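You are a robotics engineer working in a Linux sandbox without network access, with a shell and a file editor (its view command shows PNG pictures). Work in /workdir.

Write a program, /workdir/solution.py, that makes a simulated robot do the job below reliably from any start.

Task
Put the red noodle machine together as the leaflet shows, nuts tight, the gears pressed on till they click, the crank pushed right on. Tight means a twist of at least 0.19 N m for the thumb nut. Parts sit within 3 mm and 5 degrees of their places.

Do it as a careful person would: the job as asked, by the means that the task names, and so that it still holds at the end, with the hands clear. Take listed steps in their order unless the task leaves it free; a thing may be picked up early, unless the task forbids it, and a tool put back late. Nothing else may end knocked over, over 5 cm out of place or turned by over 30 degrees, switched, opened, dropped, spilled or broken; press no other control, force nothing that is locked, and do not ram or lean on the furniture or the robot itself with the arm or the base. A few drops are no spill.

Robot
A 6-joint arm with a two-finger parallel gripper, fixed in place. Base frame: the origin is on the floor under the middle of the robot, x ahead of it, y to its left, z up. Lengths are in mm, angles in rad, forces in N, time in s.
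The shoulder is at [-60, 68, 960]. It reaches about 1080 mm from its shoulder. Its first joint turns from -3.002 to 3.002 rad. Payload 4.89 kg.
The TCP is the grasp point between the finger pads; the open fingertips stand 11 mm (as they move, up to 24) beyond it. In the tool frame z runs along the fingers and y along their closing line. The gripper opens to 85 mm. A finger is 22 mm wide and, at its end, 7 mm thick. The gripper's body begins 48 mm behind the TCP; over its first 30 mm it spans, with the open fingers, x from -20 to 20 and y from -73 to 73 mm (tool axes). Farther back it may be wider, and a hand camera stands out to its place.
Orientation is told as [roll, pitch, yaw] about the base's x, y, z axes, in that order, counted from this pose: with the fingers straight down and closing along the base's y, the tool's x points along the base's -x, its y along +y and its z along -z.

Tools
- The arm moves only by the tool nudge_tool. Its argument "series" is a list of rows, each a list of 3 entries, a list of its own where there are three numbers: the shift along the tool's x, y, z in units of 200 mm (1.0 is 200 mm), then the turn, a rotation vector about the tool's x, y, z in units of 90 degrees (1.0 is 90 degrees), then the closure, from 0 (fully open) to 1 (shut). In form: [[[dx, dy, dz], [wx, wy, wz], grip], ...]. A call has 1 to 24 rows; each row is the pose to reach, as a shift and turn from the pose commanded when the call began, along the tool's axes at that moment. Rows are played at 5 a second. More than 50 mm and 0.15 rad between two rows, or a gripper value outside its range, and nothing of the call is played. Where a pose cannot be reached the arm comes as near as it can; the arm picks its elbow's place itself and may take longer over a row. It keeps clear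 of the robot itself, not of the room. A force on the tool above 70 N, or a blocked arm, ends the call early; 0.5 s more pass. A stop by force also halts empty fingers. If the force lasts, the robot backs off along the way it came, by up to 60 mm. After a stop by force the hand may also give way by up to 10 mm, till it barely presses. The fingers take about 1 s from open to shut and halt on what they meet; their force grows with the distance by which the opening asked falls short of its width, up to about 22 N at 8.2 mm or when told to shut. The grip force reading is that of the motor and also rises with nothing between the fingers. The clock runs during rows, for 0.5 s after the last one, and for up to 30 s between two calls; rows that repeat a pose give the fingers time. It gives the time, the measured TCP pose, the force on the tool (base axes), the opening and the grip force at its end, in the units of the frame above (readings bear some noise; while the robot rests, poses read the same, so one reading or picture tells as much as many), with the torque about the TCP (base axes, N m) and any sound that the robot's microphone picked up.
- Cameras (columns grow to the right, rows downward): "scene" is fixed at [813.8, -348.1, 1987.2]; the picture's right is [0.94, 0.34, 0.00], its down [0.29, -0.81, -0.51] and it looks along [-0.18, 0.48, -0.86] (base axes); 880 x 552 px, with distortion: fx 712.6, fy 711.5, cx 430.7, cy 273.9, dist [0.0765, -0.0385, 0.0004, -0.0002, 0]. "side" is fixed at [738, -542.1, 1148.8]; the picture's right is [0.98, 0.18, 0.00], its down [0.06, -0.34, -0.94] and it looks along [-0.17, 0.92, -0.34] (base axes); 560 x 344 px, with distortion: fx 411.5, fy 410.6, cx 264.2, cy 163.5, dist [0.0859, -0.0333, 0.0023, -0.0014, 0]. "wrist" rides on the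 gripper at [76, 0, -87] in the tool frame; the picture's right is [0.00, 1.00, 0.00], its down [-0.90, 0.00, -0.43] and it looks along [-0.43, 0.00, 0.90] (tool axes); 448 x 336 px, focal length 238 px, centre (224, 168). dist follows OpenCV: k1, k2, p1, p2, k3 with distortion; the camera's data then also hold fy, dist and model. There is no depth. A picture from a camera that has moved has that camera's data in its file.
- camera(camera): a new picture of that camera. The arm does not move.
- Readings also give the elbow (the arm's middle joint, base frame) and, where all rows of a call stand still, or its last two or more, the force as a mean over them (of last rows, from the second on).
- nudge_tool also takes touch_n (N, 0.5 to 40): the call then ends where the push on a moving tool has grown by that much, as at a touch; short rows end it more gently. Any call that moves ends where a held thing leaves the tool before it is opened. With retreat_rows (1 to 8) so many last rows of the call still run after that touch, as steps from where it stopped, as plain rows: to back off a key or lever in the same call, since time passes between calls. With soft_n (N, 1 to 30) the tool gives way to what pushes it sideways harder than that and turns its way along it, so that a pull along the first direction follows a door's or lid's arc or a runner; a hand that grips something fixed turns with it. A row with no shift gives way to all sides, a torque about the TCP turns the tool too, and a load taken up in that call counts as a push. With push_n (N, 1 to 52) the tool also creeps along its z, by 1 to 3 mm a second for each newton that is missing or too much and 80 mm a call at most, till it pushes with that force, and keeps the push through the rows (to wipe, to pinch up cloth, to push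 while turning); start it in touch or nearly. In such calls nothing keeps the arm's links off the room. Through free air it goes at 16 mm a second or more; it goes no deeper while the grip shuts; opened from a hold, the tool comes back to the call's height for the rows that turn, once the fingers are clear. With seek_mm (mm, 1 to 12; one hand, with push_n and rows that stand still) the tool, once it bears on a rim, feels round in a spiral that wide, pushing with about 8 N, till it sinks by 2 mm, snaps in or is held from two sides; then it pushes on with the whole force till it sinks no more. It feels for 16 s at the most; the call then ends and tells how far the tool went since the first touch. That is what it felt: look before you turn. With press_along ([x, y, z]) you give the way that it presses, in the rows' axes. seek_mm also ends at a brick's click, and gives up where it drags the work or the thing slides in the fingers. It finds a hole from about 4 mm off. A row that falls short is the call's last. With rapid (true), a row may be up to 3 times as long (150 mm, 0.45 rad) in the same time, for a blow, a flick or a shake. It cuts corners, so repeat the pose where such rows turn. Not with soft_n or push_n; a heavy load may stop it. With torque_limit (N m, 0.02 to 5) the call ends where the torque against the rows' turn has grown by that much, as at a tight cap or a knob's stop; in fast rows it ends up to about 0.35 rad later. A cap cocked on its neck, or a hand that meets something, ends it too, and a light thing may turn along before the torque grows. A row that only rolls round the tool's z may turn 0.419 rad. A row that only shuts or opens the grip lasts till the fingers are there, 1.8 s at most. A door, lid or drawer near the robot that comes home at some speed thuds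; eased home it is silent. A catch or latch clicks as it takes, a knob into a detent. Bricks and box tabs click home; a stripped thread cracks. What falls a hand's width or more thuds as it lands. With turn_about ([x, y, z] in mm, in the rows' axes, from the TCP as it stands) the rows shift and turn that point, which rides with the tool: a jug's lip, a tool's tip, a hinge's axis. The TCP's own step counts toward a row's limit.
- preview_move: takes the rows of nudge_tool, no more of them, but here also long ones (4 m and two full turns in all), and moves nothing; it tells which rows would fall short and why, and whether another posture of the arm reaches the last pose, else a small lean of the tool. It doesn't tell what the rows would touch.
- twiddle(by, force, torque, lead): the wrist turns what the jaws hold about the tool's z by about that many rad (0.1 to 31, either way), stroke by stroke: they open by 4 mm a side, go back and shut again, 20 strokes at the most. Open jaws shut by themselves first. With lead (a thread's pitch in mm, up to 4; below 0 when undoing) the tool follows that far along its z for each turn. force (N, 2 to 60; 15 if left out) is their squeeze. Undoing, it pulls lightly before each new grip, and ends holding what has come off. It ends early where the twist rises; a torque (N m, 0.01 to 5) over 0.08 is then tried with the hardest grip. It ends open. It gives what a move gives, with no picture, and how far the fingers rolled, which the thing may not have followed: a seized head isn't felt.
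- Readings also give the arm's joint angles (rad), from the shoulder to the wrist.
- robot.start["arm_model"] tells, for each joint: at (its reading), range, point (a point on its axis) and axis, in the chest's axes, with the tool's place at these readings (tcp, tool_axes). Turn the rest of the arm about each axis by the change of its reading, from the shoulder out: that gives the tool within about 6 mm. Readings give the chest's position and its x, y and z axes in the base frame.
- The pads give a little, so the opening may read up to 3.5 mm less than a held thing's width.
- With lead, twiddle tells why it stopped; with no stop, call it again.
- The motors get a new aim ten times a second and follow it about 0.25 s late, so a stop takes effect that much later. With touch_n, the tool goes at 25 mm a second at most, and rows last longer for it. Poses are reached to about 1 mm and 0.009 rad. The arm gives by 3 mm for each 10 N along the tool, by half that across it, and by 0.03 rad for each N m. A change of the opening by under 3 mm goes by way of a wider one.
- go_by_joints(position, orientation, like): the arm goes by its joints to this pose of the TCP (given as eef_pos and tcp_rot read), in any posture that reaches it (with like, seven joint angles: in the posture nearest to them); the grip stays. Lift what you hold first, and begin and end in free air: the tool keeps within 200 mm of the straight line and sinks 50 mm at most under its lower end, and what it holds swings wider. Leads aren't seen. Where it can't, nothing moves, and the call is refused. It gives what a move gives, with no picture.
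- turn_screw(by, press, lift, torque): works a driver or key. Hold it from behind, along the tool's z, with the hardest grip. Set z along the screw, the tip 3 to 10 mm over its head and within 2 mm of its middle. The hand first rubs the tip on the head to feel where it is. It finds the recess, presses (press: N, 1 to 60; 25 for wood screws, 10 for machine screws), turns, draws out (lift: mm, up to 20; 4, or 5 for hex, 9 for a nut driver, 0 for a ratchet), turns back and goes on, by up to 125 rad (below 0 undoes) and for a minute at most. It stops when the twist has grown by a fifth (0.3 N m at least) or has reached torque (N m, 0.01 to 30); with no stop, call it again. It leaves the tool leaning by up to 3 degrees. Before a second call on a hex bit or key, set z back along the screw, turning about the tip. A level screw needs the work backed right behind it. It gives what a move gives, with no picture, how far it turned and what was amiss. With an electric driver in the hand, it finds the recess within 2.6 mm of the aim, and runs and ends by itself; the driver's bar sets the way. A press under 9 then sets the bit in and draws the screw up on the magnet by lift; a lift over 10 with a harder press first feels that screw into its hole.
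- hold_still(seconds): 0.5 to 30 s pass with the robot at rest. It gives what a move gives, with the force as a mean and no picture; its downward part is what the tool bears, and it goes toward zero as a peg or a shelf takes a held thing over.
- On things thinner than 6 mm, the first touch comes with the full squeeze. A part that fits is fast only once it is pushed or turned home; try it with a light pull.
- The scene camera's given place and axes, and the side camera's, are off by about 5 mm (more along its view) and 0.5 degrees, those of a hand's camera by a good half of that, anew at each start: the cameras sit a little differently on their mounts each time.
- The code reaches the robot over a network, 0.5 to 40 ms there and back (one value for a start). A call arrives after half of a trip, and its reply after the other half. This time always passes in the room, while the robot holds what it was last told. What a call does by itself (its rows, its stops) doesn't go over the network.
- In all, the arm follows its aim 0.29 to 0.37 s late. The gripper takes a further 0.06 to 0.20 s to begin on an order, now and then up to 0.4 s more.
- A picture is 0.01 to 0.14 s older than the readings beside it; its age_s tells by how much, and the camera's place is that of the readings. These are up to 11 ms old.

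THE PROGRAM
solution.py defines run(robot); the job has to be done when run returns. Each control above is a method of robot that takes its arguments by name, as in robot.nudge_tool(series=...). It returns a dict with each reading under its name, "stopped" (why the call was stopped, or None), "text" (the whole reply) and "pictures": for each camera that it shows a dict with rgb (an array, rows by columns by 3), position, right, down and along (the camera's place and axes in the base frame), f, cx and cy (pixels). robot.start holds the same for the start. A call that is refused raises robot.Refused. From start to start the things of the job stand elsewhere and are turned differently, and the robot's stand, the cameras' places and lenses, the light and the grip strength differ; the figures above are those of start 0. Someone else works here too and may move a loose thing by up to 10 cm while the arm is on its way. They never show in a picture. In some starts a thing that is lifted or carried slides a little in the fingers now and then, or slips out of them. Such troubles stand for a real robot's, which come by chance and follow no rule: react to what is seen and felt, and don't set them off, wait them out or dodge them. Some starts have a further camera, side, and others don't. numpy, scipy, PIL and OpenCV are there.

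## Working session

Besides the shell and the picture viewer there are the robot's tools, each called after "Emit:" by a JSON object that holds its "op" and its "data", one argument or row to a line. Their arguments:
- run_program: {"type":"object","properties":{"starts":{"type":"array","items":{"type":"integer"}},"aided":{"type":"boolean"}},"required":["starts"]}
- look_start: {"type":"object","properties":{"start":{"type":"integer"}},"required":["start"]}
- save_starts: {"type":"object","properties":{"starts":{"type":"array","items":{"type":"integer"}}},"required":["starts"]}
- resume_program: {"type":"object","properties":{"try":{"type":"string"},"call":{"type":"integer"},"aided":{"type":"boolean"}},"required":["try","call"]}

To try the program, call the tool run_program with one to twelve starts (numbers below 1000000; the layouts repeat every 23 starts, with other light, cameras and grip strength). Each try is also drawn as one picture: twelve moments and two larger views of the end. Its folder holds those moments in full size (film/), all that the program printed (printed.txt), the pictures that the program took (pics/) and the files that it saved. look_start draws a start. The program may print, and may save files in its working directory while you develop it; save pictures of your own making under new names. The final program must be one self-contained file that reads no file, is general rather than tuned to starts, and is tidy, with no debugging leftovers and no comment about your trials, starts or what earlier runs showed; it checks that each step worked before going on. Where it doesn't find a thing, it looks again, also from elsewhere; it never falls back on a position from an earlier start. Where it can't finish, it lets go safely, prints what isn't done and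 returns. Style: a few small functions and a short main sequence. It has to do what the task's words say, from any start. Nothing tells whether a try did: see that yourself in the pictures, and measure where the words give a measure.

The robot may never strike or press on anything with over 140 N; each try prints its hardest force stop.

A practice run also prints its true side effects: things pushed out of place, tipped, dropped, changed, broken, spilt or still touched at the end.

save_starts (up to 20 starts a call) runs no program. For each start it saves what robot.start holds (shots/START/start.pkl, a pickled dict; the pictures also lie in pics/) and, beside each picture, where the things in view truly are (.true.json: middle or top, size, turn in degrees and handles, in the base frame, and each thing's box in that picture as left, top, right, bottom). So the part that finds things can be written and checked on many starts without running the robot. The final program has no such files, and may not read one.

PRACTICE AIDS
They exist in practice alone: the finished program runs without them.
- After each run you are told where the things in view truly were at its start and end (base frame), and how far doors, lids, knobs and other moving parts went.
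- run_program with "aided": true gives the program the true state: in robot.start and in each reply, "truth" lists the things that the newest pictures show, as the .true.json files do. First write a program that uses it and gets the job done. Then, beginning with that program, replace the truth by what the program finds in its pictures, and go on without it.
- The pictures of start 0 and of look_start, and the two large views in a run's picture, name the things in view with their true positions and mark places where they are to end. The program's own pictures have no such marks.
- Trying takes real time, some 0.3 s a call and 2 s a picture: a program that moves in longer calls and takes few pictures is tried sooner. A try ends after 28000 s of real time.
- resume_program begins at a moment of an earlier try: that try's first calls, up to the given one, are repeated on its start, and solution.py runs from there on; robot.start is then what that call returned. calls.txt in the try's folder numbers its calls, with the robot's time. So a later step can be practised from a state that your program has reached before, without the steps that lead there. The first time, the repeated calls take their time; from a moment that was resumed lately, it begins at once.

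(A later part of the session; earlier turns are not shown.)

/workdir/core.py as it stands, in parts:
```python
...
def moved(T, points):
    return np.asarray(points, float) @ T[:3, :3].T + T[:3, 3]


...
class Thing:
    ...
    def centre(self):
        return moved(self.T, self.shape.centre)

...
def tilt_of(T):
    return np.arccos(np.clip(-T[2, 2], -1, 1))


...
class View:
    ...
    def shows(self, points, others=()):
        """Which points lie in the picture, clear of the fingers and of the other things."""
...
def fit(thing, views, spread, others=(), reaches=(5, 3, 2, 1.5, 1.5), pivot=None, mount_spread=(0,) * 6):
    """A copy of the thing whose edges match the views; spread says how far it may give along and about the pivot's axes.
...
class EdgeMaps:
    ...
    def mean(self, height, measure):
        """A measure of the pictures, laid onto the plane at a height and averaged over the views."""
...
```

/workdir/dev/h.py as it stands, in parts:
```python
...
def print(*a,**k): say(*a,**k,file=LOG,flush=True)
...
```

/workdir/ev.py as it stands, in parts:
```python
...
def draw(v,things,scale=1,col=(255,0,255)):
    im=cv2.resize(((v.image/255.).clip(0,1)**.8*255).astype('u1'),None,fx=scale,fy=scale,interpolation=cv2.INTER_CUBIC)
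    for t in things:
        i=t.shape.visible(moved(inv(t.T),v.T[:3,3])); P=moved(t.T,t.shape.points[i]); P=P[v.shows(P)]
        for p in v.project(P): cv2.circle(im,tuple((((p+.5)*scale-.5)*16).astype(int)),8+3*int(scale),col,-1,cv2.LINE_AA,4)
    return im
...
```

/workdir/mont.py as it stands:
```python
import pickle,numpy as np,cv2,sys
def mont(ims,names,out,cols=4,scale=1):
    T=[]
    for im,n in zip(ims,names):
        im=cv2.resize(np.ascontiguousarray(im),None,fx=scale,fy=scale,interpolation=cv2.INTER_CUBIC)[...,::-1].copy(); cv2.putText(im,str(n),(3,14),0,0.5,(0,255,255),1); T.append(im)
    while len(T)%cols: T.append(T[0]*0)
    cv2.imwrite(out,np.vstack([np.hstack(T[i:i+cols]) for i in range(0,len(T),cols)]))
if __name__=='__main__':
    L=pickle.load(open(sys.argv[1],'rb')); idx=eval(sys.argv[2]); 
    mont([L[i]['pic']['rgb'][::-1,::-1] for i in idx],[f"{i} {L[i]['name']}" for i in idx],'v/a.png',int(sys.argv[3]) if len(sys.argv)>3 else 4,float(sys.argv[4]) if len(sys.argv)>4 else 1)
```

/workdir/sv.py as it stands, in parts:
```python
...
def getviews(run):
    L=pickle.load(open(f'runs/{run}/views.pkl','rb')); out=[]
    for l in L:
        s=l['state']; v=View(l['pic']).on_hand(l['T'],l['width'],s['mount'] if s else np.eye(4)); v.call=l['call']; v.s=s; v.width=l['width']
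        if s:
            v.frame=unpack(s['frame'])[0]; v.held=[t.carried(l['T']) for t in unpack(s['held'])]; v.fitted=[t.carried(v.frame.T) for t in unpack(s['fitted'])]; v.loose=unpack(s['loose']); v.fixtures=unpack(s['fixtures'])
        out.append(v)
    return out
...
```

```bash
cd /workdir; cat src/f_bench.py; cat dev/h.py dev/x1.py dev/x2.py mk.py build.py sv.py
```

```text
# ---------------------------------------------------------------- how each part lies, is held and goes in

def spins(axis, step):
    return [pose(**{axis: a}) for a in rad(np.arange(0, 360, step))]


# rests: how it may lie.  grip: where the pads meet it, how far the tips go beyond that, its width there, shifts along it.
# holds, twins: turns of the grasp, and of its seat, that serve as well.  way: the side of the frame that it comes from.
# stops: how far from its seat it pauses to be aimed.
Handling = namedtuple('Handling', 'rests point bite width offsets holds twins way stops short', defaults=[0])
ENDS, ALONG = spins('rz', 180), (0, 15, -15, 30, -30)
ROLLER = Handling([pose(z=24)], (0, 0, 0), 6, 28.2, ALONG, spins('rx', 10), spins('rx', 5), UP, (38,))
HANDLING = {
    WIPER: Handling([pose(z=38)], (0, 0, -7), 7, 4, ALONG, [pose()], ENDS, UP, (50, 27)),
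    DRIVE: ROLLER, SMOOTH: ROLLER, RIBBED: ROLLER,
    BAR: Handling([pose(z=26), pose(z=9, rx=np.pi / 2)], (0, 0, -4), 4, 14, (0, 14, -14, 52, -52), [pose()], ENDS, UP, (28,)),
    NUT: Handling([pose(z=2)], (0, 0, 10), 5, 25.8, (0,), spins('rz', 15), spins('rz', 30), UP, (18,)),
    GEAR: Handling([pose(z=25)], (17, 0, 0), 6, 18, (0,), spins('rx', 10), spins('rx', 10), (-1, 0, 0), (20,), 4),
    GUARD: Handling([pose(z=2)], (0, -7.25, 101.5), 3, 20.5, ALONG, [pose()], [pose()], UP, (22,)),
    HOPPER: Handling([pose(z=2)], (0, 0, 38), 10, 47.6, ALONG, [pose()], ENDS, UP, (17,)),
    CRANK: Handling([pose(z=14), pose(z=14, rx=np.pi)], (8, 0, 0), 5, 20, (0,), spins('rx', 10), spins('rx', 10), (1, 0, 0), (25,), 8),
}
HALF_TURN = np.arange(60) * np.pi / 60


def grasps(part):
    """Tool poses in a part's frame, the plainest first."""
    how, found = HANDLING[part.shape], []
    for turn, offset, pitch, end in itertools.product(how.holds, how.offsets, rad([0, 10, -10, 20, -20, 30, -30]), ENDS):
        hold = turn @ pose(*how.point) @ pose(offset, ry=pitch) @ end @ DOWN @ pose(z=how.bite - tip_reach(how.width))
        if tilt_of(part.T @ hold) < .6:
            found.append((tilt_of(part.T @ hold) + abs(pitch) + abs(offset) / 100, hold))
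    return [hold for _, hold in sorted(found, key=lambda f: f[0])]


class Bench:
    """What the robot knows of its table, and the looks and moves that rest on that."""

    def __init__(self, robot):
        self.robot, self.arm, self.mount = robot, Arm(robot), np.eye(4)
        self.frame, self.patch, self.held = None, None, None      # held: in the tool's frame
        self.fixtures, self.loose, self.fitted = [], [], []       # fitted: in the machine frame's own

    @property
    def machine(self):
        return [self.frame] + [part.carried(self.frame.T) for part in self.fitted] if self.frame else []

    @property
    def things(self):
        return self.machine + self.loose + self.fixtures

    def around(self, thing):
        """What may hide a thing or stand in its place."""
        load = [self.held.carried(self.arm.T)] if self.held else []
        return [t for t in self.things + load if t is not thing and t.shape is not TRAY]

    def look(self):
        return View(self.arm.picture()).on_hand(self.arm.T, self.arm.width, self.mount)

    def clearance(self, tool, width, load=None):
        """The least gap that the hand, and a load in it, would leave to the table and to the things on it."""
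        movers = [Thing(hand_shape(round(width)), tool)] + ([load.carried(tool)] if load else [])
        floor = min(moved(m.T, m.shape.corners)[:, 2].min() for m in movers) - self.patch[2, 3]
        return min([floor] + [m.gap(t) for m in movers for t in self.things])

    def travel(self, goal):
        """Goes up, across and down to a pose, as low as the things on the way allow."""
        arm = self.arm
        for height in max(arm.T[2, 3], goal[2, 3]) + np.arange(0, 400, 25):
            a, b = (arm.within_reach(shifted(T, UP * (height - T[2, 3]))) for T in (arm.T, goal))
            across = arm.route(a, b)
            if all(self.clearance(T, arm.width, self.held) > 18 for T in across):
                break
        if arm.play(arm.route(arm.T, a) + across + arm.route(b, goal)):
            raise Trouble('the arm was stopped on its way')

    def look_from(self, tool):
        self.travel(self.arm.within_reach(tool))
        return self.look()

    def look_round(self, centre, bearings):
        """Pictures of a point from several sides, leans and distances."""
        views, out = [], np.arctan2(centre[1], centre[0])
        for yaw, pitch, distance in bearings:
            tool = pose(rz=out + yaw) @ pose(ry=pitch) @ DOWN
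            camera = tool @ CAMERA
            tool = self.arm.within_reach(placed(tool, centre - moved(camera, (0, -.12 * distance, distance))))
            if self.clearance(tool, self.arm.width, self.held) > 20:
                views.append(self.look_from(tool))
        return views

    # ------------------------------------------------------------ finding things

    def find_trays(self):
        """Lays the working patch over the two trays that the fixed camera shows; its y points to the robot's side."""
        view = View(self.robot.camera(camera='scene')['pictures']['scene'])
        maps = EdgeMaps([view], pose(650, 0, TABLE), (650, 1200))
        blue = (maps.mean(8, lambda image: has_colour(image, 'blue')) > .02).astype('u1')
        blue = cv2.morphologyEx(cv2.morphologyEx(blue, cv2.MORPH_OPEN, np.ones((3, 3))), cv2.MORPH_CLOSE, np.ones((23, 23)))
        blobs = []
        for outline in cv2.findContours(blue, cv2.RETR_EXTERNAL, cv2.CHAIN_APPROX_SIMPLE)[0]:
            (middle, (w, h), _), area = cv2.minAreaRect(outline), cv2.contourArea(cv2.convexHull(outline))
            if area * CELL ** 2 > 25000:
                blobs.append((area * (area / (w * h)) ** 3, moved(maps.corner, np.r_[middle, 0] * CELL)))
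        if len(blobs) < 2:
            return False
        a, b = sorted((at for _, at in sorted(blobs, key=lambda blob: blob[0])[-2:]), key=lambda at: at[1])
        self.patch = pose(*(a + b) / 2, rz=np.arctan2(*(b - a)[1::-1]))
        return True

    def sweep(self, shift=0):
        """Pictures of the whole patch, there and back."""
        stations = [(m * s, y + shift, m) for y, m in ((90, -1), (-150, 1)) for s in np.linspace(-460, 460, 7)]
        return [self.look_from(self.patch @ pose(x, y, 300, rx=-.15) @ pose(rz=np.pi * (m < 0)) @ DOWN) for x, y, m in stations]

    def calibrate(self, views):
        """Fits the frame's place and the hand camera's true seat together."""
        for _ in range(2):
            self.frame = fit(best_way_round(self.frame, views, []), views, (2, 2, 1, .003, .003, .02), reaches=(5, 4, 3, 2, 1.5, 1.5),
                             mount_spread=(2, 2, 3, .005, .005, .005))
        self.mount, self.patch[2, 3] = inv(views[0].nominal) @ views[0].T, self.frame.T[2, 3]

    def survey(self):
        """Finds the frame, the fixtures and the loose parts."""
        if not self.find_trays():
            raise Trouble('the trays were not found')
        views = self.sweep()
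        whole = self.patch @ pose(0, -50), (660, 400)
        self.frame, = find(FRAME, [pose()], EdgeMaps(views, *whole), [], 1, least=.1)
        behind = EdgeMaps(views, self.patch @ pose(0, -280), (400, 150))
        self.fixtures = find(LEAFLET, [pose()], behind, self.machine, 1, np.pi + rad(np.arange(-21, 22, 3)))
        self.calibrate(views + self.look_round(self.frame.centre, FRAME_BEARINGS))
        maps = EdgeMaps(views, self.patch @ pose(0, -50), (660, 400))
        self.fixtures += find(TRAY, [pose()], maps, self.machine, 2, HALF_TURN)
        for row in find(GEAR_ROW, [pose(z=25)], maps, self.around(None), 1, HALF_TURN, least=.12):
            self.fixtures.append(Thing(GEAR_RACK, row.T))
            self.loose += [Thing(GEAR, row.T @ pose(y=y)) for y in PEGS]
        self.loose += name_rollers(find(SMOOTH, ROLLER.rests, maps, self.around(None), 4), views)
        for shape, count in ((GUARD, 1), (CRANK, 1), (HOPPER, 1), (NUT, 4), (WIPER, 2), (BAR, 2)):
            self.loose += find(shape, HANDLING[shape].rests, maps, self.around(None), count)

    # ------------------------------------------------------------ taking a part

    def seating(self, held, seat):
        """The seat's twin to which the hand can bring a held part most nearly upright, or None."""
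        how = HANDLING[held.shape]
        tools = [(self.frame.T @ seat @ twin @ inv(held.T), seat @ twin) for twin in how.twins]
        way = self.frame.T[:3, :3] @ how.way
        for tool, twin in sorted(tools, key=lambda t: round(tilt_of(t[0]), 2)):
            if tilt_of(tool) < 1 and self.clearance(shifted(tool, way * how.short), how.width + 4) > .8 and self.arm.reaches(tool, shifted(tool, way * 60)):
                return twin
        return None

    def plan_grasp(self, part, seat):
        """A grasp that the arm reaches, that leaves room for the fingers, and that suits the seat; and its opening."""
        width = HANDLING[part.shape].width
        for slack, margin in ((7, 1.8), (4, 1.2), (2.5, .3)):
            for hold in grasps(part):
                tool, opening = part.T @ hold, width + 2 * slack
                if (self.arm.reaches(tool, tool @ pose(z=-45), shifted(tool, UP * 35))
                        and all(self.clearance(tool @ pose(z=-back), opening) > margin for back in (0, 12, 30))
                        and self.seating(Thing(part.shape, inv(hold)), seat) is not None):
                    return hold, opening
        raise Trouble(f'no way to grip the {part.shape.name}')

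    def take(self, part, seat):
        """Looks at a part from close by, grips it and lifts it out."""
        arm, how = self.arm, HANDLING[part.shape]
        tool = part.T @ self.plan_grasp(part, seat)[0]
        arm.open_to(85)
        views = [self.look_from(tool @ pose(-50, 30, -110)), self.look_from(tool @ pose(z=-55))]
        seen = measure(part, views, self.around(part), spread=(4, 4, 2, .02, .02, .03), reaches=(8, 5, 3, 2, 1.5))
        if seen.support < .2:
            raise Trouble(f'the {part.shape.name} is not where it was')
        part.T = seen.T
        hold, opening = self.plan_grasp(part, seat)
        tool = part.T @ hold
        arm.open_to(opening)
        self.approach(tool @ pose(z=-45))
        for back in (20, 0):
            if arm.line(tool @ pose(z=-back), step=5, touch_n=6):
                raise Trouble(f'the fingers met something at the {part.shape.name}')
        arm.open_to(0)
        if not how.width - 4.5 < arm.width < how.width + 2:
            raise Trouble(f'the fingers did not close on the {part.shape.name}')
        self.loose.remove(part)
        self.held = part.carried(inv(arm.T))
        self.held.T[1, 3] -= moved(self.held.T, moved(hold, (0, 0, tip_reach(how.width) - how.bite)))[1]
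        self.gripped = self.held
        if part.shape is GEAR:
            arm.line(shifted(arm.T, part.T[:3, 0] * 26), step=5)
        arm.line(shifted(arm.T, UP * 35), step=7)
        self.check_held(self.look())

    def approach(self, goal):
        if norm((goal - self.arm.T)[:3, 3]) < 25 and norm(turn_of(inv(goal) @ self.arm.T)) < .3:
            self.arm.line(goal)
        else:
            self.travel(goal)

    def check_held(self, view):
        """Measures the part in the fingers."""
        how = HANDLING[self.held.shape]
        pads = self.arm.T @ pose(z=tip_reach(how.width) - how.bite)
        spread = (2, .3, .1, .005, .001, .01) if self.held.shape is WIPER else (1, .3, .5, .01, .02, .01)
        seen = fit(self.gripped.carried(self.arm.T), [view], spread, reaches=(6, 4, 3, 2, 1.5), pivot=pads)
        self.held = seen.carried(inv(self.arm.T))

    def check_frame(self, view):
        seen = fit(self.frame, [view], (2, 2, .1, .001, .001, .02), self.around(self.frame))
        self.frame = seen

    # ------------------------------------------------------------ putting it in

    def tool_for(self, seat, back=0.):
        """Where the tool must be for the held part to stand that far before its seat."""
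        return self.frame.T @ shifted(seat, np.multiply(HANDLING[self.held.shape].way, back)) @ inv(self.held.T)

    def aim(self):
        view = self.look()
        self.check_held(view)
        self.check_frame(view)

    def insert(self, seat):
        arm, how = self.arm, HANDLING[self.held.shape]
        self.travel(self.tool_for(seat, how.stops[0] + 45))
        self.aim()
        for stop in how.stops:
            if arm.line(self.tool_for(seat, stop + 8), step=5, touch_n=3):
                return
            self.aim()
            for back in (stop + 3, stop):
                arm.line(self.tool_for(seat, back), step=3)
        arm.line(self.tool_for(seat, -1), step=2, touch_n=5)

    def release(self, seat):
        arm, part = self.arm, Thing(self.held.shape, seat)
        arm.open_to(HANDLING[part.shape].width + 5)
        self.held = None
        self.fitted.append(part)
        arm.line(arm.T @ pose(z=-50), step=12)


TABLE = 740.
FRAME_BEARINGS = ((.3, -.45, 270), (1.2, .3, 290), (2.6, 0, 250), (-.2, .3, 330), (-1.3, 0, 240), (-2.6, 0, 300))
STEPS = ([(WIPER, pose(0, y, 78.6)) for y in (-47, 47)]
         + [(shape, pose(0, y, AXLE_Z)) for shape, y in zip((DRIVE, SMOOTH, RIBBED, RIBBED), SLOTS)]
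         + [(BAR, pose(m * 67, 0, BAR_TOP, rz=np.pi / 2)) for m in BOTH]
         + [(NUT, pose(m * 67, n * 72, BAR_TOP)) for m in BOTH for n in BOTH]
         + [(GEAR, pose(-80.1, y, AXLE_Z, rz=np.pi)) for y in SLOTS]
         + [(GUARD, pose(-101.7, 0, 12.5, rz=np.pi / 2)), (HOPPER, pose(0, -32, 115)), (CRANK, pose(80.3, -47, AXLE_Z, rx=-np.pi / 2))])


import pickle,os,time,re
np.set_printoptions(precision=2,suppress=True,linewidth=170)
SH={k:v for k,v in globals().items() if isinstance(v,Shape)}; NM={v:k for k,v in SH.items()}
CALLS=[0]; VIEWS=[]
LOG=open('log.txt','w'); say=print
def print(*a,**k): say(*a,**k,file=LOG,flush=True)
class Spy:
    def __init__(s,r): s.r=r; s.start=r.start; s.Refused=r.Refused
    def __getattr__(s,k):
        def f(**a):
            CALLS[0]+=1; rep=getattr(s.r,k)(**a)
            if k!='camera':
                extra=[l for l in rep['text'].split('\n') if l.split(':')[0] not in('time_s','eef_pos','tcp_rot','force','ft_torque','width','grip_force','joint angles','elbow','chest position','chest axes','truth')]
                extra=re.sub(r'joints allow[^]]*]|; the commanded pose now lies.*got|the force on the tool changed by as much as was asked','',' '.join(extra))
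                if rep.get('stopped') or k!='nudge_tool' or any(w in extra for w in('ound','short','click','seek','felt')) or 'push_n' in a: print(f'   #{CALLS[0]} {k}',{x:y for x,y in a.items() if x not in('series','press_along')},'F',np.array(rep['force']),'w',rep['width'],'|',extra[:400])
            return rep
        return f
def pack(ts): return [(NM[t.shape],t.T) for t in ts if t]
def unpack(l): return [Thing(SH[k],T) for k,T in l]
def state(b): return dict(mount=b.mount,patch=b.patch.copy(),frame=pack([b.frame]),held=pack([b.held]),fixtures=pack(b.fixtures),loose=pack(b.loose),fitted=pack(b.fitted),closure=b.arm.closure)
def restore(b,d):
    b.mount,b.patch,b.arm.closure=d['mount'],d['patch'],d['closure']; b.frame=unpack(d['frame'])[0]; b.gripped=b.held=(unpack(d['held'])+[None])[0]
    b.fixtures,b.loose,b.fitted=(unpack(d[k]) for k in('fixtures','loose','fitted'))
SAVED={}
def mark(b,tag):
    SAVED[tag]=dict(state(b),call=CALLS[0]); pickle.dump(SAVED,open('state.pkl','wb')); print(f'== {tag} call {CALLS[0]}')
def d6(T): return np.r_[T[:3,3],np.degrees(turn_of(T))]
_look=Bench.look
def look(b):
    pic=b.arm.picture(); v=View(pic).on_hand(b.arm.T,b.arm.width,b.mount)
    VIEWS.append(dict(call=CALLS[0],pic=pic,T=b.arm.T,width=b.arm.width,state=state(b) if b.frame else None)); return v
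Bench.look=look
_fit=fit; LAST=[None]
def fit(*a,**k): LAST[0]=_fit(*a,**k); return LAST[0]
def dump(): pickle.dump(VIEWS,open('views.pkl','wb'))
def wrapm(name,before,after):
    f=getattr(Bench,name)
    def g(b,*a,**k):
        x=before(b,*a); r=f(b,*a,**k); after(b,x,*a); return r
    setattr(Bench,name,g)
def pad(b,T): h=HANDLING[b.held.shape]; P=pose(z=tip_reach(h.width)-h.bite); return d6(inv(P)@T@P)
wrapm('check_held',lambda b,*a:None,lambda b,x,*a:print(f'   #{CALLS[0]} held',pad(b,b.held.T@inv(b.gripped.T)).round(1),'%.2f w%.1f'%(LAST[0].support,b.arm.width),end=''))
wrapm('check_frame',lambda b,*a:b.frame.T,lambda b,x,*a:print(' frame',d6(inv(x)@b.frame.T)[[0,1,5]].round(1),'%.2f'%LAST[0].support))
def off(b,seat): return (d6(inv(b.frame.T)@b.arm.T@b.held.T@inv(placed(seat,np.zeros(3))))-np.r_[seat[:3,3],0,0,0]).round(1)
def steps(b,ks):
    for k in ks:
        shape,seat=STEPS[k]
        if not b.held:
            part=[p for p in b.loose if p.shape is shape][0]; b.take(part,seat); print(); mark(b,f'{k}h')
        seat=b.seating(b.held,seat); b.insert(seat)
        print('  at',shape.name,off(b,seat),b.arm.reply['force'])
        way=-b.frame.T[:3,:3]@HANDLING[shape].way
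        b.arm.press(way,5); print('  pressed',off(b,seat)); mark(b,f'{k}p')
        if shape is NUT:
            for _ in range(3):
                r=b.arm.note(b.robot.twiddle(by=31,force=15,torque=.25,lead=1.)); print(off(b,seat)[:3]); b.look()
                if 'twist' in r['text']: break
        b.release(seat); b.look(); mark(b,k+1)
def run(robot):
    b=Bench(Spy(robot))
    try:
        if RESUME: restore(b,RESUME); b.fitted=[Thing(*x) for x in STEPS[:len(b.fitted)]]; CALLS[0]=RESUME['call']
        else: b.survey(); mark(b,0)
        steps(b,KS)
    finally: dump()
def steps(b,ks):
    arm=b.arm
    for k in ks:
        shape,seat=STEPS[k]; how=HANDLING[shape]
        if not b.held:
            part=[p for p in b.loose if p.shape is shape][0]; b.take(part,seat); print(); mark(b,f'{k}h')
        seat=b.seating(b.held,seat); b.insert(seat)
        print('  at',shape.name,off(b,seat),'tilt %.0f'%np.degrees(tilt_of(arm.T)))
        way=-b.frame.T[:3,:3]@how.way
        arm.press(way,5); print('  pressed',off(b,seat)); mark(b,f'{k}p')
        left=lambda: off(b,seat)[:3]@how.way
        if left()>how.stops[0]-8:
            arm.press(way,8,seek_mm=3); print('  sought',off(b,seat))
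        if shape in(GEAR,CRANK):
            for f in(10,15,22):
                if left()<max(how.short-4,0)+.5: break
                arm.press(way,f,rows=12); print('  pressed',f,off(b,seat)); b.aim()
        if shape is NUT:
            for _ in range(5):
                r=arm.note(b.robot.twiddle(by=31,force=15,torque=.26,lead=1.)); print(off(b,seat)[:3])
                if 'twist' in r['text']: break
        b.release(seat); b.look(); mark(b,k+1)
"""python3 mk.py dev/x.py 'KS' [run tag]: builds a dev solution, optionally resuming from a marked state"""
import sys,pickle,subprocess
r='None'
if len(sys.argv)>3:
    S=pickle.load(open(f'runs/{sys.argv[3]}/state.pkl','rb')); t=sys.argv[4]; d=S[int(t) if t.isdigit() else t]; r=f'pickle.loads({pickle.dumps(d)!r})'; print('call',d['call'])
open('dev/cfg.py','w').write(f'KS={sys.argv[2]}\nRESUME={r}\n')
subprocess.run(['python3','build.py','dev/h.py','dev/cfg.py']+sys.argv[1].split(','))
import sys,glob
s=''.join(open(f).read() for f in sorted(glob.glob('src/*.py')))
open('core.py','w').write(s)
for f in sys.argv[1:]: s+='\n\n'+open(f).read()
open('solution.py','w').write(s)
"""python3 sv.py run 'calls' [cols] [scale] [overlay 0/1] [crop x0,y0,x1,y1]: views of a run with the state drawn in"""
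from ev import *
import core
from mont import mont
SH={k:v for k,v in vars(core).items() if isinstance(v,Shape)}
def unpack(l): return [Thing(SH[k],T) for k,T in l]
def getviews(run):
    L=pickle.load(open(f'runs/{run}/views.pkl','rb')); out=[]
    for l in L:
        s=l['state']; v=View(l['pic']).on_hand(l['T'],l['width'],s['mount'] if s else np.eye(4)); v.call=l['call']; v.s=s; v.width=l['width']
        if s:
            v.frame=unpack(s['frame'])[0]; v.held=[t.carried(l['T']) for t in unpack(s['held'])]; v.fitted=[t.carried(v.frame.T) for t in unpack(s['fitted'])]; v.loose=unpack(s['loose']); v.fixtures=unpack(s['fixtures'])
        out.append(v)
    return out
if __name__=='__main__':
    a=sys.argv+[None]*5; V=getviews(a[1]); calls=eval(a[2]); sc=float(a[4] or 1); ims=[]; N=[]
    for c in calls:
        v=min(V,key=lambda v:abs(v.call-c)); o=a[5] or '1'
        im=draw(v,[] if o=='0' or not v.s else v.held if o=='h' else v.held+[v.frame]+v.fitted+v.loose,sc)
        if a[6]: x0,y0,x1,y1=(int(k*sc) for k in eval(a[6])); im=im[y0:y1,x0:x1]
        ims.append(im[::-1,::-1]); N.append(v.call)
    mont(ims,N,'v/a.png',int(a[3] or 3),1)
```

```bash
cd /workdir; ls runs/012_start2 runs/012_start2/film; cat runs/012_start2/log.txt | cut -c1-220; cat runs/012_start2/printed.txt | tail -20
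```

```text
runs/012_start2:
calls.txt
film
film.png
log.txt
pics
printed.txt
solution.py
state.pkl
views.pkl

runs/012_start2/film:
00_0s.png
01_21s.png
02_47s.png
03_99s.png
04_116s.png
05_148s.png
06_176s.png
07_221s.png
08_260s.png
09_327s.png
10_386s.png
11_566s.png
== 0 call 43
   #56 held [ 1.6 -0.1 -0.   0.1 -0.   0.2] 0.44 w4.3
== 0h call 56
   #59 held [ 1.8 -0.1 -0.   0.2  0.   0.1] 0.44 w4.3 frame [ 0.1  0.1 -0.2] 0.46
   #61 held [ 1.2 -0.2 -0.   0.2  0.   0.1] 0.47 w4.3 frame [-0.1 -0.4 -0.3] 0.47
   #65 held [ 0.  -0.1 -0.  -0.   0.   0.2] 0.46 w4.3 frame [-0.1  0.5  0.4] 0.50
   #68 nudge_tool {'touch_n': 5} F [-1.1  0.3  0.8] w 4.3 |  stopped in row 14: 
  at wiper [ 0.4  0.5  3.2 -0.3 -0.2  0.1] tilt 1
   #69 nudge_tool {'push_n': 5} F [-2.1  1.6  4.6] w 4.3 | mean force: [-1.63, 0.57, 4.0] 
  pressed [ 0.1  0.6  2.8 -0.3  0.2  0.1]
== 0p call 69
== 1 call 72
   #84 held [-0.1 -0.2 -0.   0.   0.   0. ] 0.53 w3.9
== 1h call 84
   #86 held [ 0.3 -0.1 -0.  -0.  -0.  -0.4] 0.38 w3.9 frame [ 0.2 -0.3  0.1] 0.41
   #88 held [ 0.6 -0.1 -0.   0.2 -0.  -0.3] 0.43 w3.9 frame [-0.2  0.2  0. ] 0.41
   #91 nudge_tool {'touch_n': 3} F [ 0.3 -0.2  0.6] w 3.9 |  stopped in row 4: 
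  at wiper [-0.8  0.1 38.4  0.  -0.3 -0. ] tilt 0
   #92 nudge_tool {'push_n': 5} F [ 3.1 -1.5  0.4] w 3.9 | mean force: [2.64, 0.53, 0.76] 
  pressed [-1.   0.1 28.5  0.  -0.2 -0. ]
== 1p call 92
== 2 call 95
   #107 held [-0.3  0.   0.3  0.  -0.3 -0.1] 0.48 w27.9
== 2h call 107
   #109 held [-0.6 -0.2  0.  -0.  -0.2 -0.1] 0.51 w27.9 frame [ 0.1 -0.3 -0.2] 0.51
   #111 held [-0.5 -0.2 -0.   0.  -0.2 -0.1] 0.49 w27.9 frame [-0.1  0.1  0. ] 0.52
   #114 nudge_tool {'touch_n': 5} F [-0.9  0.2 -1.3] w 27.9 |  stopped in row 20: 
  at drive roller [-0.5  0.3  2.4 -0.1  0.3 -0.1] tilt 1
   #115 nudge_tool {'push_n': 5} F [-0.2 -0.5  2. ] w 27.9 | mean force: [-0.71, -0.16, 1.97] 
  pressed [-0.3  0.3  2.  -0.1  0.4 -0.1]
== 2p call 115
== 3 call 118
   #130 held [-0.4  0.1 -0.1 -0.  -0.3 -0.2] 0.45 w28.2
== 3h call 130
   #132 held [ 0.7 -0.3 -0.1  0.  -1.8 -0.1] 0.43 w28.2 frame [-0.2 -0.   0.1] 0.35
   #134 held [ 0.7 -0.3 -0.2  0.  -1.6 -0.1] 0.42 w28.2 frame [ 0.2 -0.3 -0. ] 0.33
   #137 nudge_tool {'touch_n': 5} F [ 0.5  0.  -2.8] w 28.2 |  stopped in row 5: 
  at smooth roller [-0.1 -0.3 34.2 -0.2 -0.1 -0.2] tilt 45
   #138 nudge_tool {'push_n': 5} F [1.2 3.3 1.1] w 28.2 | mean force: [1.89, 1.45, -0.47] 
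  pressed [-0.4 -0.7 29.1 -0.3 -0.3 -0.5]
== 3p call 138
== 4 call 141
   #153 held [-0.5  0.1 -0.  -0.   0.5  0. ] 0.39 w28.1
== 4h call 153
   #155 held [ 0.5 -0.1 -0.1 -0.  -1.5  0.1] 0.42 w28.1 frame [0.  0.3 0.2] 0.40
   #157 held [-0.4  0.  -0.  -0.   0.7  0. ] 0.36 w28.1 frame [-0.2  0.3  0. ] 0.31
   #160 nudge_tool {'touch_n': 5} F [-0.4 -1.  -2.1] w 28.1 |  stopped in row 20: 
  at ribbed roller [-0.1 -0.6  0.6 -0.2 -0.  -0.2] tilt 40
   #161 nudge_tool {'push_n': 5} F [-1.2  0.3  2.4] w 28.1 | mean force: [-1.07, 0.34, 1.83] 
  pressed [-0.3 -0.5 -0.1 -0.2  0.6 -0.2]
== 4p call 161
== 5 call 164
   #176 held [ 0.2  0.  -0.1  0.  -0.6 -0.1] 0.38 w27.9
== 5h call 176
   #178 held [ 0.2 -0.1 -0.1 -0.  -0.7 -0.1] 0.37 w27.9 frame [-0.2 -0.8 -0.1] 0.42
   #180 held [ 0.2 -0.  -0.1 -0.  -0.5 -0.2] 0.33 w27.9 frame [ 0.2 -0.1 -0. ] 0.42
   #183 nudge_tool {'touch_n': 5} F [ 0.8 -1.2 -2.9] w 27.9 |  stopped in row 20: 
  at ribbed roller [-0.1  0.4  0.5  0.1  0.1  0. ] tilt 45
   #184 nudge_tool {'push_n': 5} F [1.1 0.2 2.4] w 27.9 | mean force: [0.67, -0.34, 2.11] 
  pressed [-0.1  0.2 -0.2 -0.  -0.4 -0.1]
== 5p call 184
== 6 call 187
   #200 held [-0.5  0.2  0.2  0.1 -0.2  0.4] 0.56 w13.8
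== 6h call 200
   #202 held [-0.3 -0.2 -0.1 -0.  -0.3  0.4] 0.45 w13.8 frame [ 0.8  0.3 -0.1] 0.52
   #204 held [-0.3  0.  -0.   0.  -0.3  0.4] 0.48 w13.8 frame [0.1 0.5 0.1] 0.58
   #207 nudge_tool {'touch_n': 5} F [1.  0.9 0.4] w 13.8 |  stopped in row 12: 
  at bar [-0.   0.6 10.3 -0.1 -0.   0.1] tilt 1
   #208 nudge_tool {'push_n': 5} F [0.7 0.4 3.6] w 13.8 | mean force: [-0.16, 0.31, 3.86] 
  pressed [ 0.   0.7 10.2 -0.2 -0.1  0.1]
== 6p call 208
== 7 call 211
   #223 held [-0.2 -0.  -0.2 -0.  -0.1  0.4] 0.57 w14.5
== 7h call 223
   #225 held [-0.4 -0.2 -0.1 -0.1  0.   0.3] 0.53 w14.5 frame [-0.6 -0.1  0.1] 0.41
   #227 held [ 0.3 -0.3 -0.4 -0.2  0.1  0.4] 0.53 w14.5 frame [ 0.4 -0.1  0. ] 0.43
   #230 nudge_tool {'touch_n': 5} F [-0.1 -0.3  0.6] w 14.5 |  stopped in row 9: 
  at bar [-0.1 -0.3 16.7 -0.  -0.1 -0.2] tilt 1
   #231 nudge_tool {'push_n': 5} F [ 0.1 -0.2  3.5] w 13.8 | mean force: [-0.01, 0.17, 3.7] 
  pressed [-0.1 -0.2 16.5 -0.2 -0.1 -0.2]
== 7p call 231
== 8 call 234
   #246 held [-0.2  0.3  0.   0.1 -0.3  0. ] 0.74 w25.2
== 8h call 246
   #249 held [ 0.  -0.1 -0.1 -0.  -0.6 -0. ] 0.67 w25.2 frame [ 0.3  0.5 -0.4] 0.46
   #251 held [-0.1 -0.2 -0.  -0.  -0.7 -0. ] 0.64 w25.2 frame [ 0.  -0.1  0.1] 0.49
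   #254 nudge_tool {'touch_n': 5} F [-0.7  0.9 -0.2] w 25.2 |  stopped in row 8: 
  at thumb nut [-0.5  0.5  6.9  0.3 -0.2  0.2] tilt 0
   #255 nudge_tool {'push_n': 5} F [-0.2  0.3  4.5] w 25.2 | mean force: [-0.8, 0.97, 4.16] 
  pressed [-0.5  0.5  6.9  0.3 -0.2  0.2]
== 8p call 255
   #256 twiddle {'by': 31, 'force': 15, 'torque': 0.26, 'lead': 1.0} F [ 0.7 -0.4  0.1] w 38.4 | mean force: [0.06, 0.1, 0.02] fingers rolled: 16.232 strokes: 6
[-1.5  0.7  5.3]
   #257 twiddle {'by': 31, 'force': 15, 'torque': 0.26, 'lead': 1.0} F [0.  0.2 0.3] w 38.4 | mean force: [0.08, 0.01, -0.1] fingers rolled: 10.455 strokes: 6 stopped: the twist at the wrist rose to the torque asked for
[-0.8 -0.1  4.8]
== 9 call 260
Traceback (most recent call last):
  File "solution.py", line 914, in run
    steps(b,KS)
    ~~~~~^^^^^^
  File "solution.py", line 923, in steps
    part=[p for p in b.loose if p.shape is shape][0]; b.take(part,seat); print(); mark(b,f'{k}h')
                                                      ~~~~~~^^^^^^^^^^^
  File "solution.py", line 774, in take
    raise Trouble(f'the fingers did not close on the {part.shape.name}')
<run_path>.Trouble: the fingers did not close on the thumb nut
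```

View /workdir/start0/pics/000_scene.png

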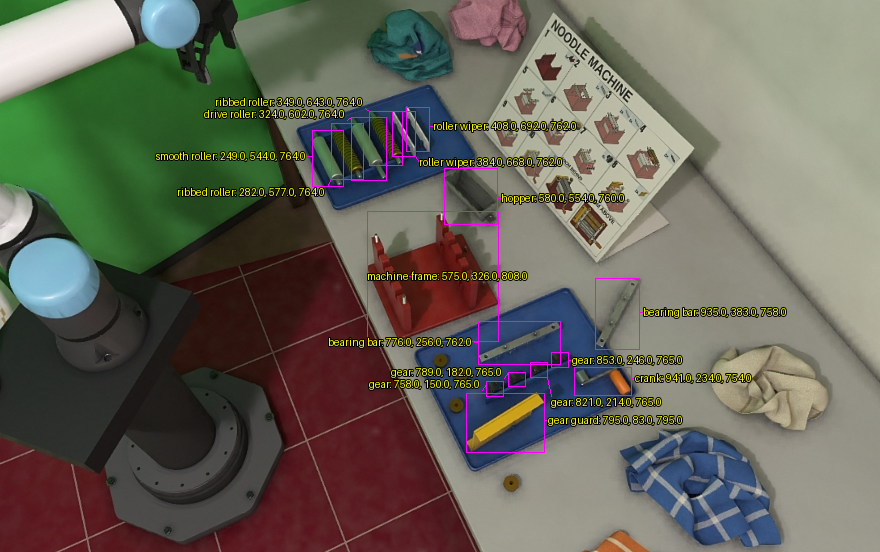

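```bash
cd /workdir; python3 sv.py 012_start2 "[132,134,141,260,263,265]" 3 1.3 1; sed -n '130,142p;258,275p' runs/012_start2/calls.txt | cut -c1-200
```

```text
130 228.4 s camera
131 233.4 s nudge_tool
132 233.5 s camera
133 235.8 s nudge_tool
134 235.9 s camera
135 237.2 s nudge_tool
136 238.0 s nudge_tool
137 239.6 s nudge_tool
138 241.8 s nudge_tool
139 243.3 s nudge_tool
140 245.0 s nudge_tool
141 245.0 s camera
142 246.8 s nudge_tool
258 551.4 s nudge_tool
259 553.1 s nudge_tool
260 553.1 s camera
261 554.9 s nudge_tool
262 557.1 s nudge_tool
263 557.2 s camera
264 558.8 s nudge_tool
265 558.9 s camera
266 560.4 s nudge_tool
267 561.3 s nudge_tool
268 562.9 s nudge_tool
269 564.6 s nudge_tool
270 566.2 s nudge_tool
```

View /workdir/v/a.png

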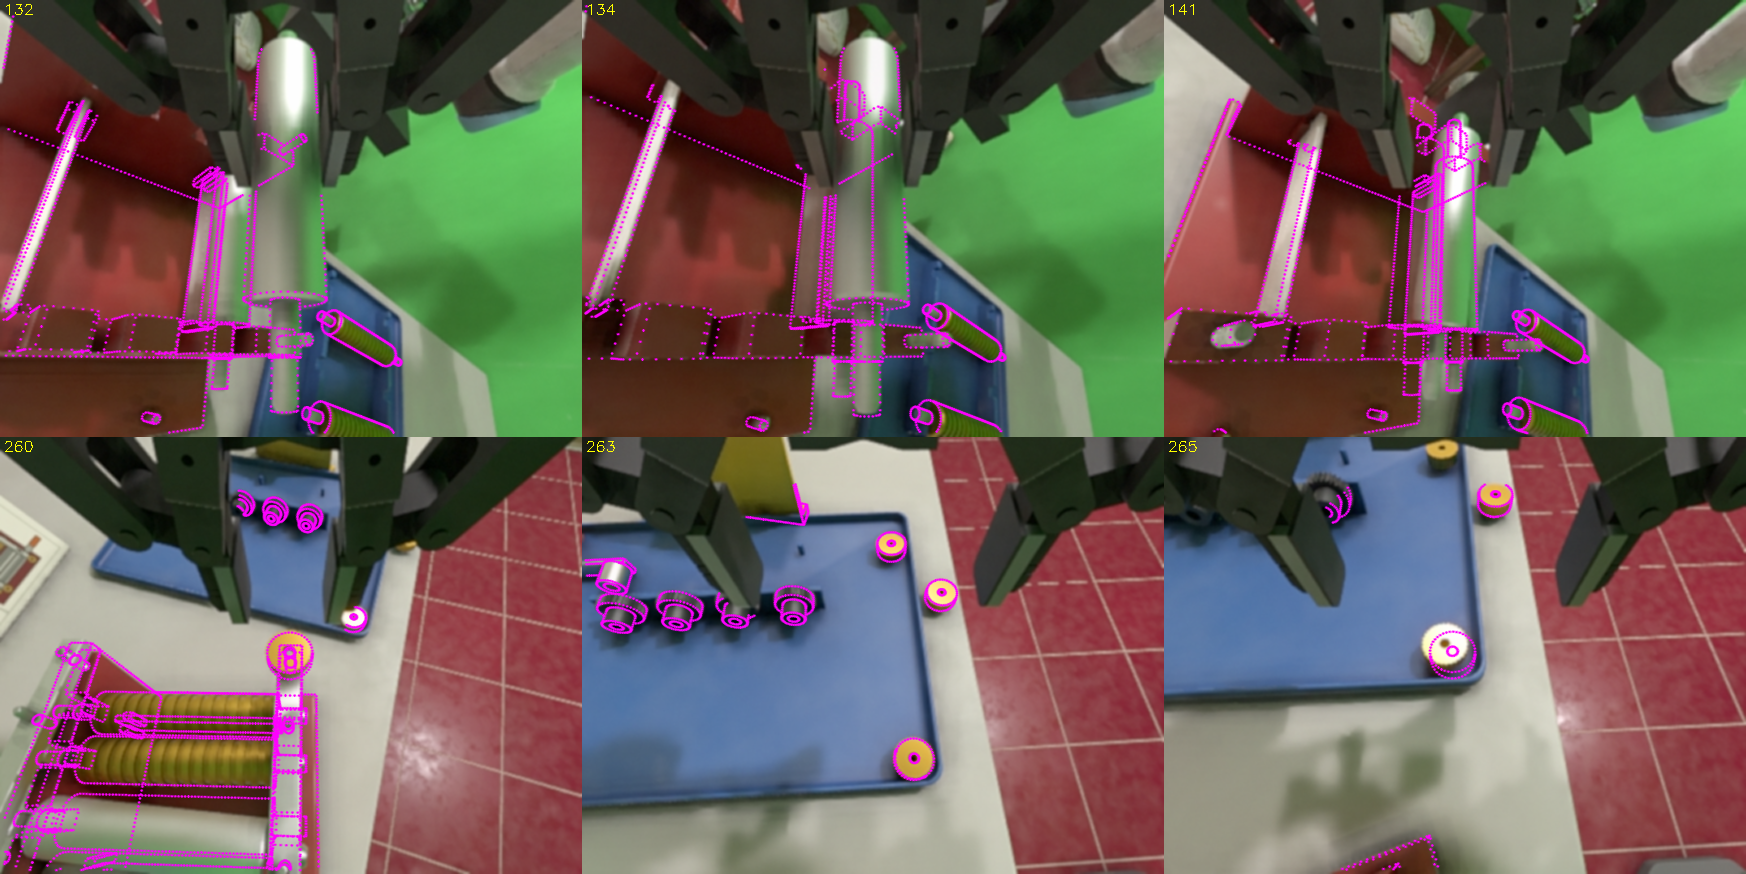

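```bash
cd /workdir; cat > z.py <<'E'
"""python3 z.py run 'list of (call,x0,y0,x1,y1)' scale cols: raw and overlay crops side by side"""
from sv import *
a=sys.argv; V=getviews(a[1]); sc=float(a[3]); ims=[];N=[]
for c,x0,y0,x1,y1 in eval(a[2]):
    v=min(V,key=lambda v:abs(v.call-c))
    for th in ([],v.held+[v.frame]+v.fitted+v.loose):
        im=draw(v,th,sc)[::-1,::-1][int(y0*sc):int(y1*sc),int(x0*sc):int(x1*sc)]
        ims.append(im);N.append(v.call)
mont(ims,N,'v/a.png',int(a[4]),1)
E
cat ev.py | head -50; python3 z.py 012_start2 "[(134,150,200,290,325),(265,150,100,290,225)]" 4 2
```

```text
from core import *
import pickle,json,time,sys
exec(open('dev/survey.py').read().split('def run')[0])
def truth(n):
    d=json.load(open(f'shots/{n}/pics/000_scene.true.json')); return d if isinstance(d,list) else d['things']
def load(n):
    L=pickle.load(open(f'runs/008_start{n}/log.pkl','rb')); st=pickle.load(open(f'shots/{n}/start.pkl','rb'))
    V=[View(l['pic']).on_hand(l['T'],85,np.eye(4)) for l in L]
    t=trays(st['pictures']['scene']); t=t[np.argsort(t[:,1])]; mid=t.mean(0); a=unit(t[1]-t[0])
    patch=pose(*mid,740,rz=np.arctan2(a[1],a[0]))@pose(0,-50)
    return V,patch
def turns(span,step): return np.radians(np.arange(0,span,step))
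KINDS=[('machine frame',FRAME,pose(),turns(360,3)),('gear guard',GUARD,pose(z=2),turns(360,4)),('drive roller',DRIVE,pose(z=24),turns(360,3)),
 ('smooth roller',SMOOTH,pose(z=24),turns(360,3)),('ribbed roller',RIBBED,pose(z=24),turns(360,3)),('hopper',HOPPER,pose(z=2),turns(180,3)),('crank',CRANK,pose(z=14),turns(360,6)),('crank',CRANK,pose(z=14,rx=np.pi),turns(360,6)),
 ('gear',GEAR,pose(z=25),turns(360,10)),('bearing bar',BAR,pose(z=26),turns(180,2)),('roller wiper',WIPER,pose(z=37),turns(180,3)),('nut',NUT,pose(z=2),[0])]
def draw(v,things,scale=1,col=(255,0,255)):
    im=cv2.resize(((v.image/255.).clip(0,1)**.8*255).astype('u1'),None,fx=scale,fy=scale,interpolation=cv2.INTER_CUBIC)
    for t in things:
        i=t.shape.visible(moved(inv(t.T),v.T[:3,3])); P=moved(t.T,t.shape.points[i]); P=P[v.shows(P)]
        for p in v.project(P): cv2.circle(im,tuple((((p+.5)*scale-.5)*16).astype(int)),8+3*int(scale),col,-1,cv2.LINE_AA,4)
    return im
if __name__=='__main__':
  for n in eval(sys.argv[1]):
    V,patch=load(n); M=EdgeMaps(V[:14],patch,(660,400)); tr=truth(n); t0=time.time(); print('start',n)
    for name,shape,rest,tu in KINDS:
        c=M.search(shape,rest,tu,40); out=[]
        for t in tr:
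            if t['name']==name:
                r=[k for k,x in enumerate(c) if norm(x.centre[:2]-t['centre'][:2])<9]
                out.append(f'{r[0]}({c[r[0]].support:.2f})' if r else '-')
        print(' ',name[:6],*out,end=' |')
    print(round(time.time()-t0))
def cal(n):
    V,patch=load(n); Ts,K=pickle.load(open(f'K{n}.pkl','rb'))
    for v,T in zip(V,Ts): v.T=T
    return V,patch,[Thing(globals()[k],T) for k,T in K]
def crop(v,things,centre,half,scale):
    im=draw(v,things,scale); c=((v.project(centre)+.5)*scale).astype(int); h=int(half*scale)
    im=np.pad(im,((h,h),(h,h),(0,0))); c=np.clip(c,0,np.array(im.shape[1::-1])-2*h-1)
    return im[c[1]:c[1]+2*h,c[0]:c[0]+2*h]
def old(path):
    L=pickle.load(open(path,'rb')); V=[]
    for l in L:
        T=np.eye(4); T[:3,:3]=l['R']; T[:3,3]=l['p']; v=View(l['pic']).on_hand(T,85,np.eye(4)); v.name=l['name']; V.append(v)
    return V
```

View /workdir/v/a.png

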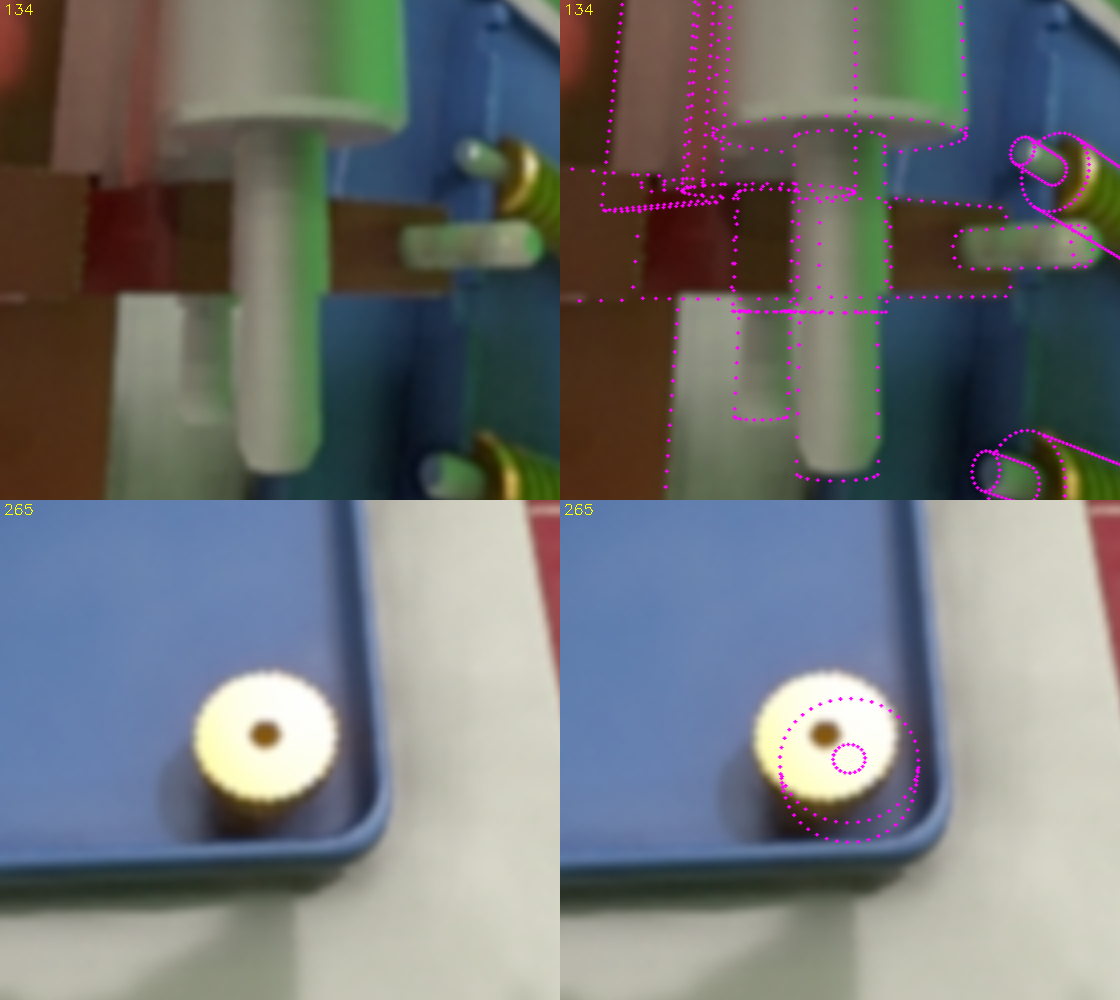

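```bash
cd /workdir; cat > t16.py <<'E'
from sv import *
V=getviews('012_start2')
for v in V:
    if v.call in (238,239,240,241,242,263,265):
        print(v.call,v.tool[:3,3].round(),np.degrees(tilt_of(v.tool)).round(),v.width)
        for t in v.loose+v.fixtures:
            if v.shows(moved(t.T,t.shape.points)).mean()>.25:
                s=fit(t,[v],(6,6,.1,.001,.001,.05),reaches=(9,6,4,3,2,1.5))
                print('   ',t.shape.name,t.centre.round(),(s.centre-t.centre).round(1),round(s.support,2))
E
python3 t16.py; tail -5 runs/012_start2/calls.txt
```

```text
239 [ 582. -597.  830.] 2.0 85.0
    gear [ 687. -579.  763.] [2.  0.7 0. ] 0.41
    gear [ 642. -579.  763.] [ 0.8  0.6 -0. ] 0.26
    guard [ 706. -711.  790.] [ 0.9 -0.3 -0. ] 0.61
    thumb nut [ 580. -598.  752.] [-0.1 -0.3 -0. ] 0.68
    thumb nut [ 559. -647.  751.] [ 0.4 -0.4  0. ] 0.63
    thumb nut [ 521. -594.  747.] [-0.4 -0.2 -0. ] 0.59
    tray [ 712. -569.  746.] [0.7 0.7 0. ] 0.28
    gear rack [ 710. -592.  756.] [1.3 1.8 0. ] 0.41
263 [ 586. -516.  882.] 1.0 85.4
    gear [ 777. -579.  763.] [-0.5  0.1 -0. ] 0.39
    gear [ 732. -579.  763.] [-0.2 -0.1  0. ] 0.33
    gear [ 687. -579.  763.] [ 0.7 -0.1 -0. ] 0.3
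    gear [ 642. -579.  763.] [ 0.1 -0.4 -0. ] 0.43
    guard [ 706. -711.  790.] [-0.4 -1.4  0. ] 0.28
    crank [ 831. -650.  754.] [-0.4  0.7 -0. ] 0.4
    thumb nut [ 559. -461.  751.] [ 0.1 -0.4  0. ] 0.69
    thumb nut [ 559. -647.  751.] [ 0.5  0.7 -0. ] 0.64
    thumb nut [ 521. -594.  747.] [ 0.3  0.4 -0. ] 0.61
    tray [ 712. -569.  746.] [-4.8 -0.1 -0. ] 0.33
    gear rack [ 710. -592.  756.] [ 0.1  3.5 -0. ] 0.24
265 [ 560. -461.  828.] 1.0 85.4
    gear [ 642. -579.  763.] [-0.9 -0.   0. ] 0.45
    thumb nut [ 559. -461.  751.] [-3.7  1.8  0. ] 0.16
    thumb nut [ 521. -594.  747.] [ 0.1  0.5 -0. ] 0.57
    tray [ 712. -569.  746.] [-4.3 -0.3 -0. ] 0.45
266 560.4 s nudge_tool
267 561.3 s nudge_tool
268 562.9 s nudge_tool
269 564.6 s nudge_tool
270 566.2 s nudge_tool
```

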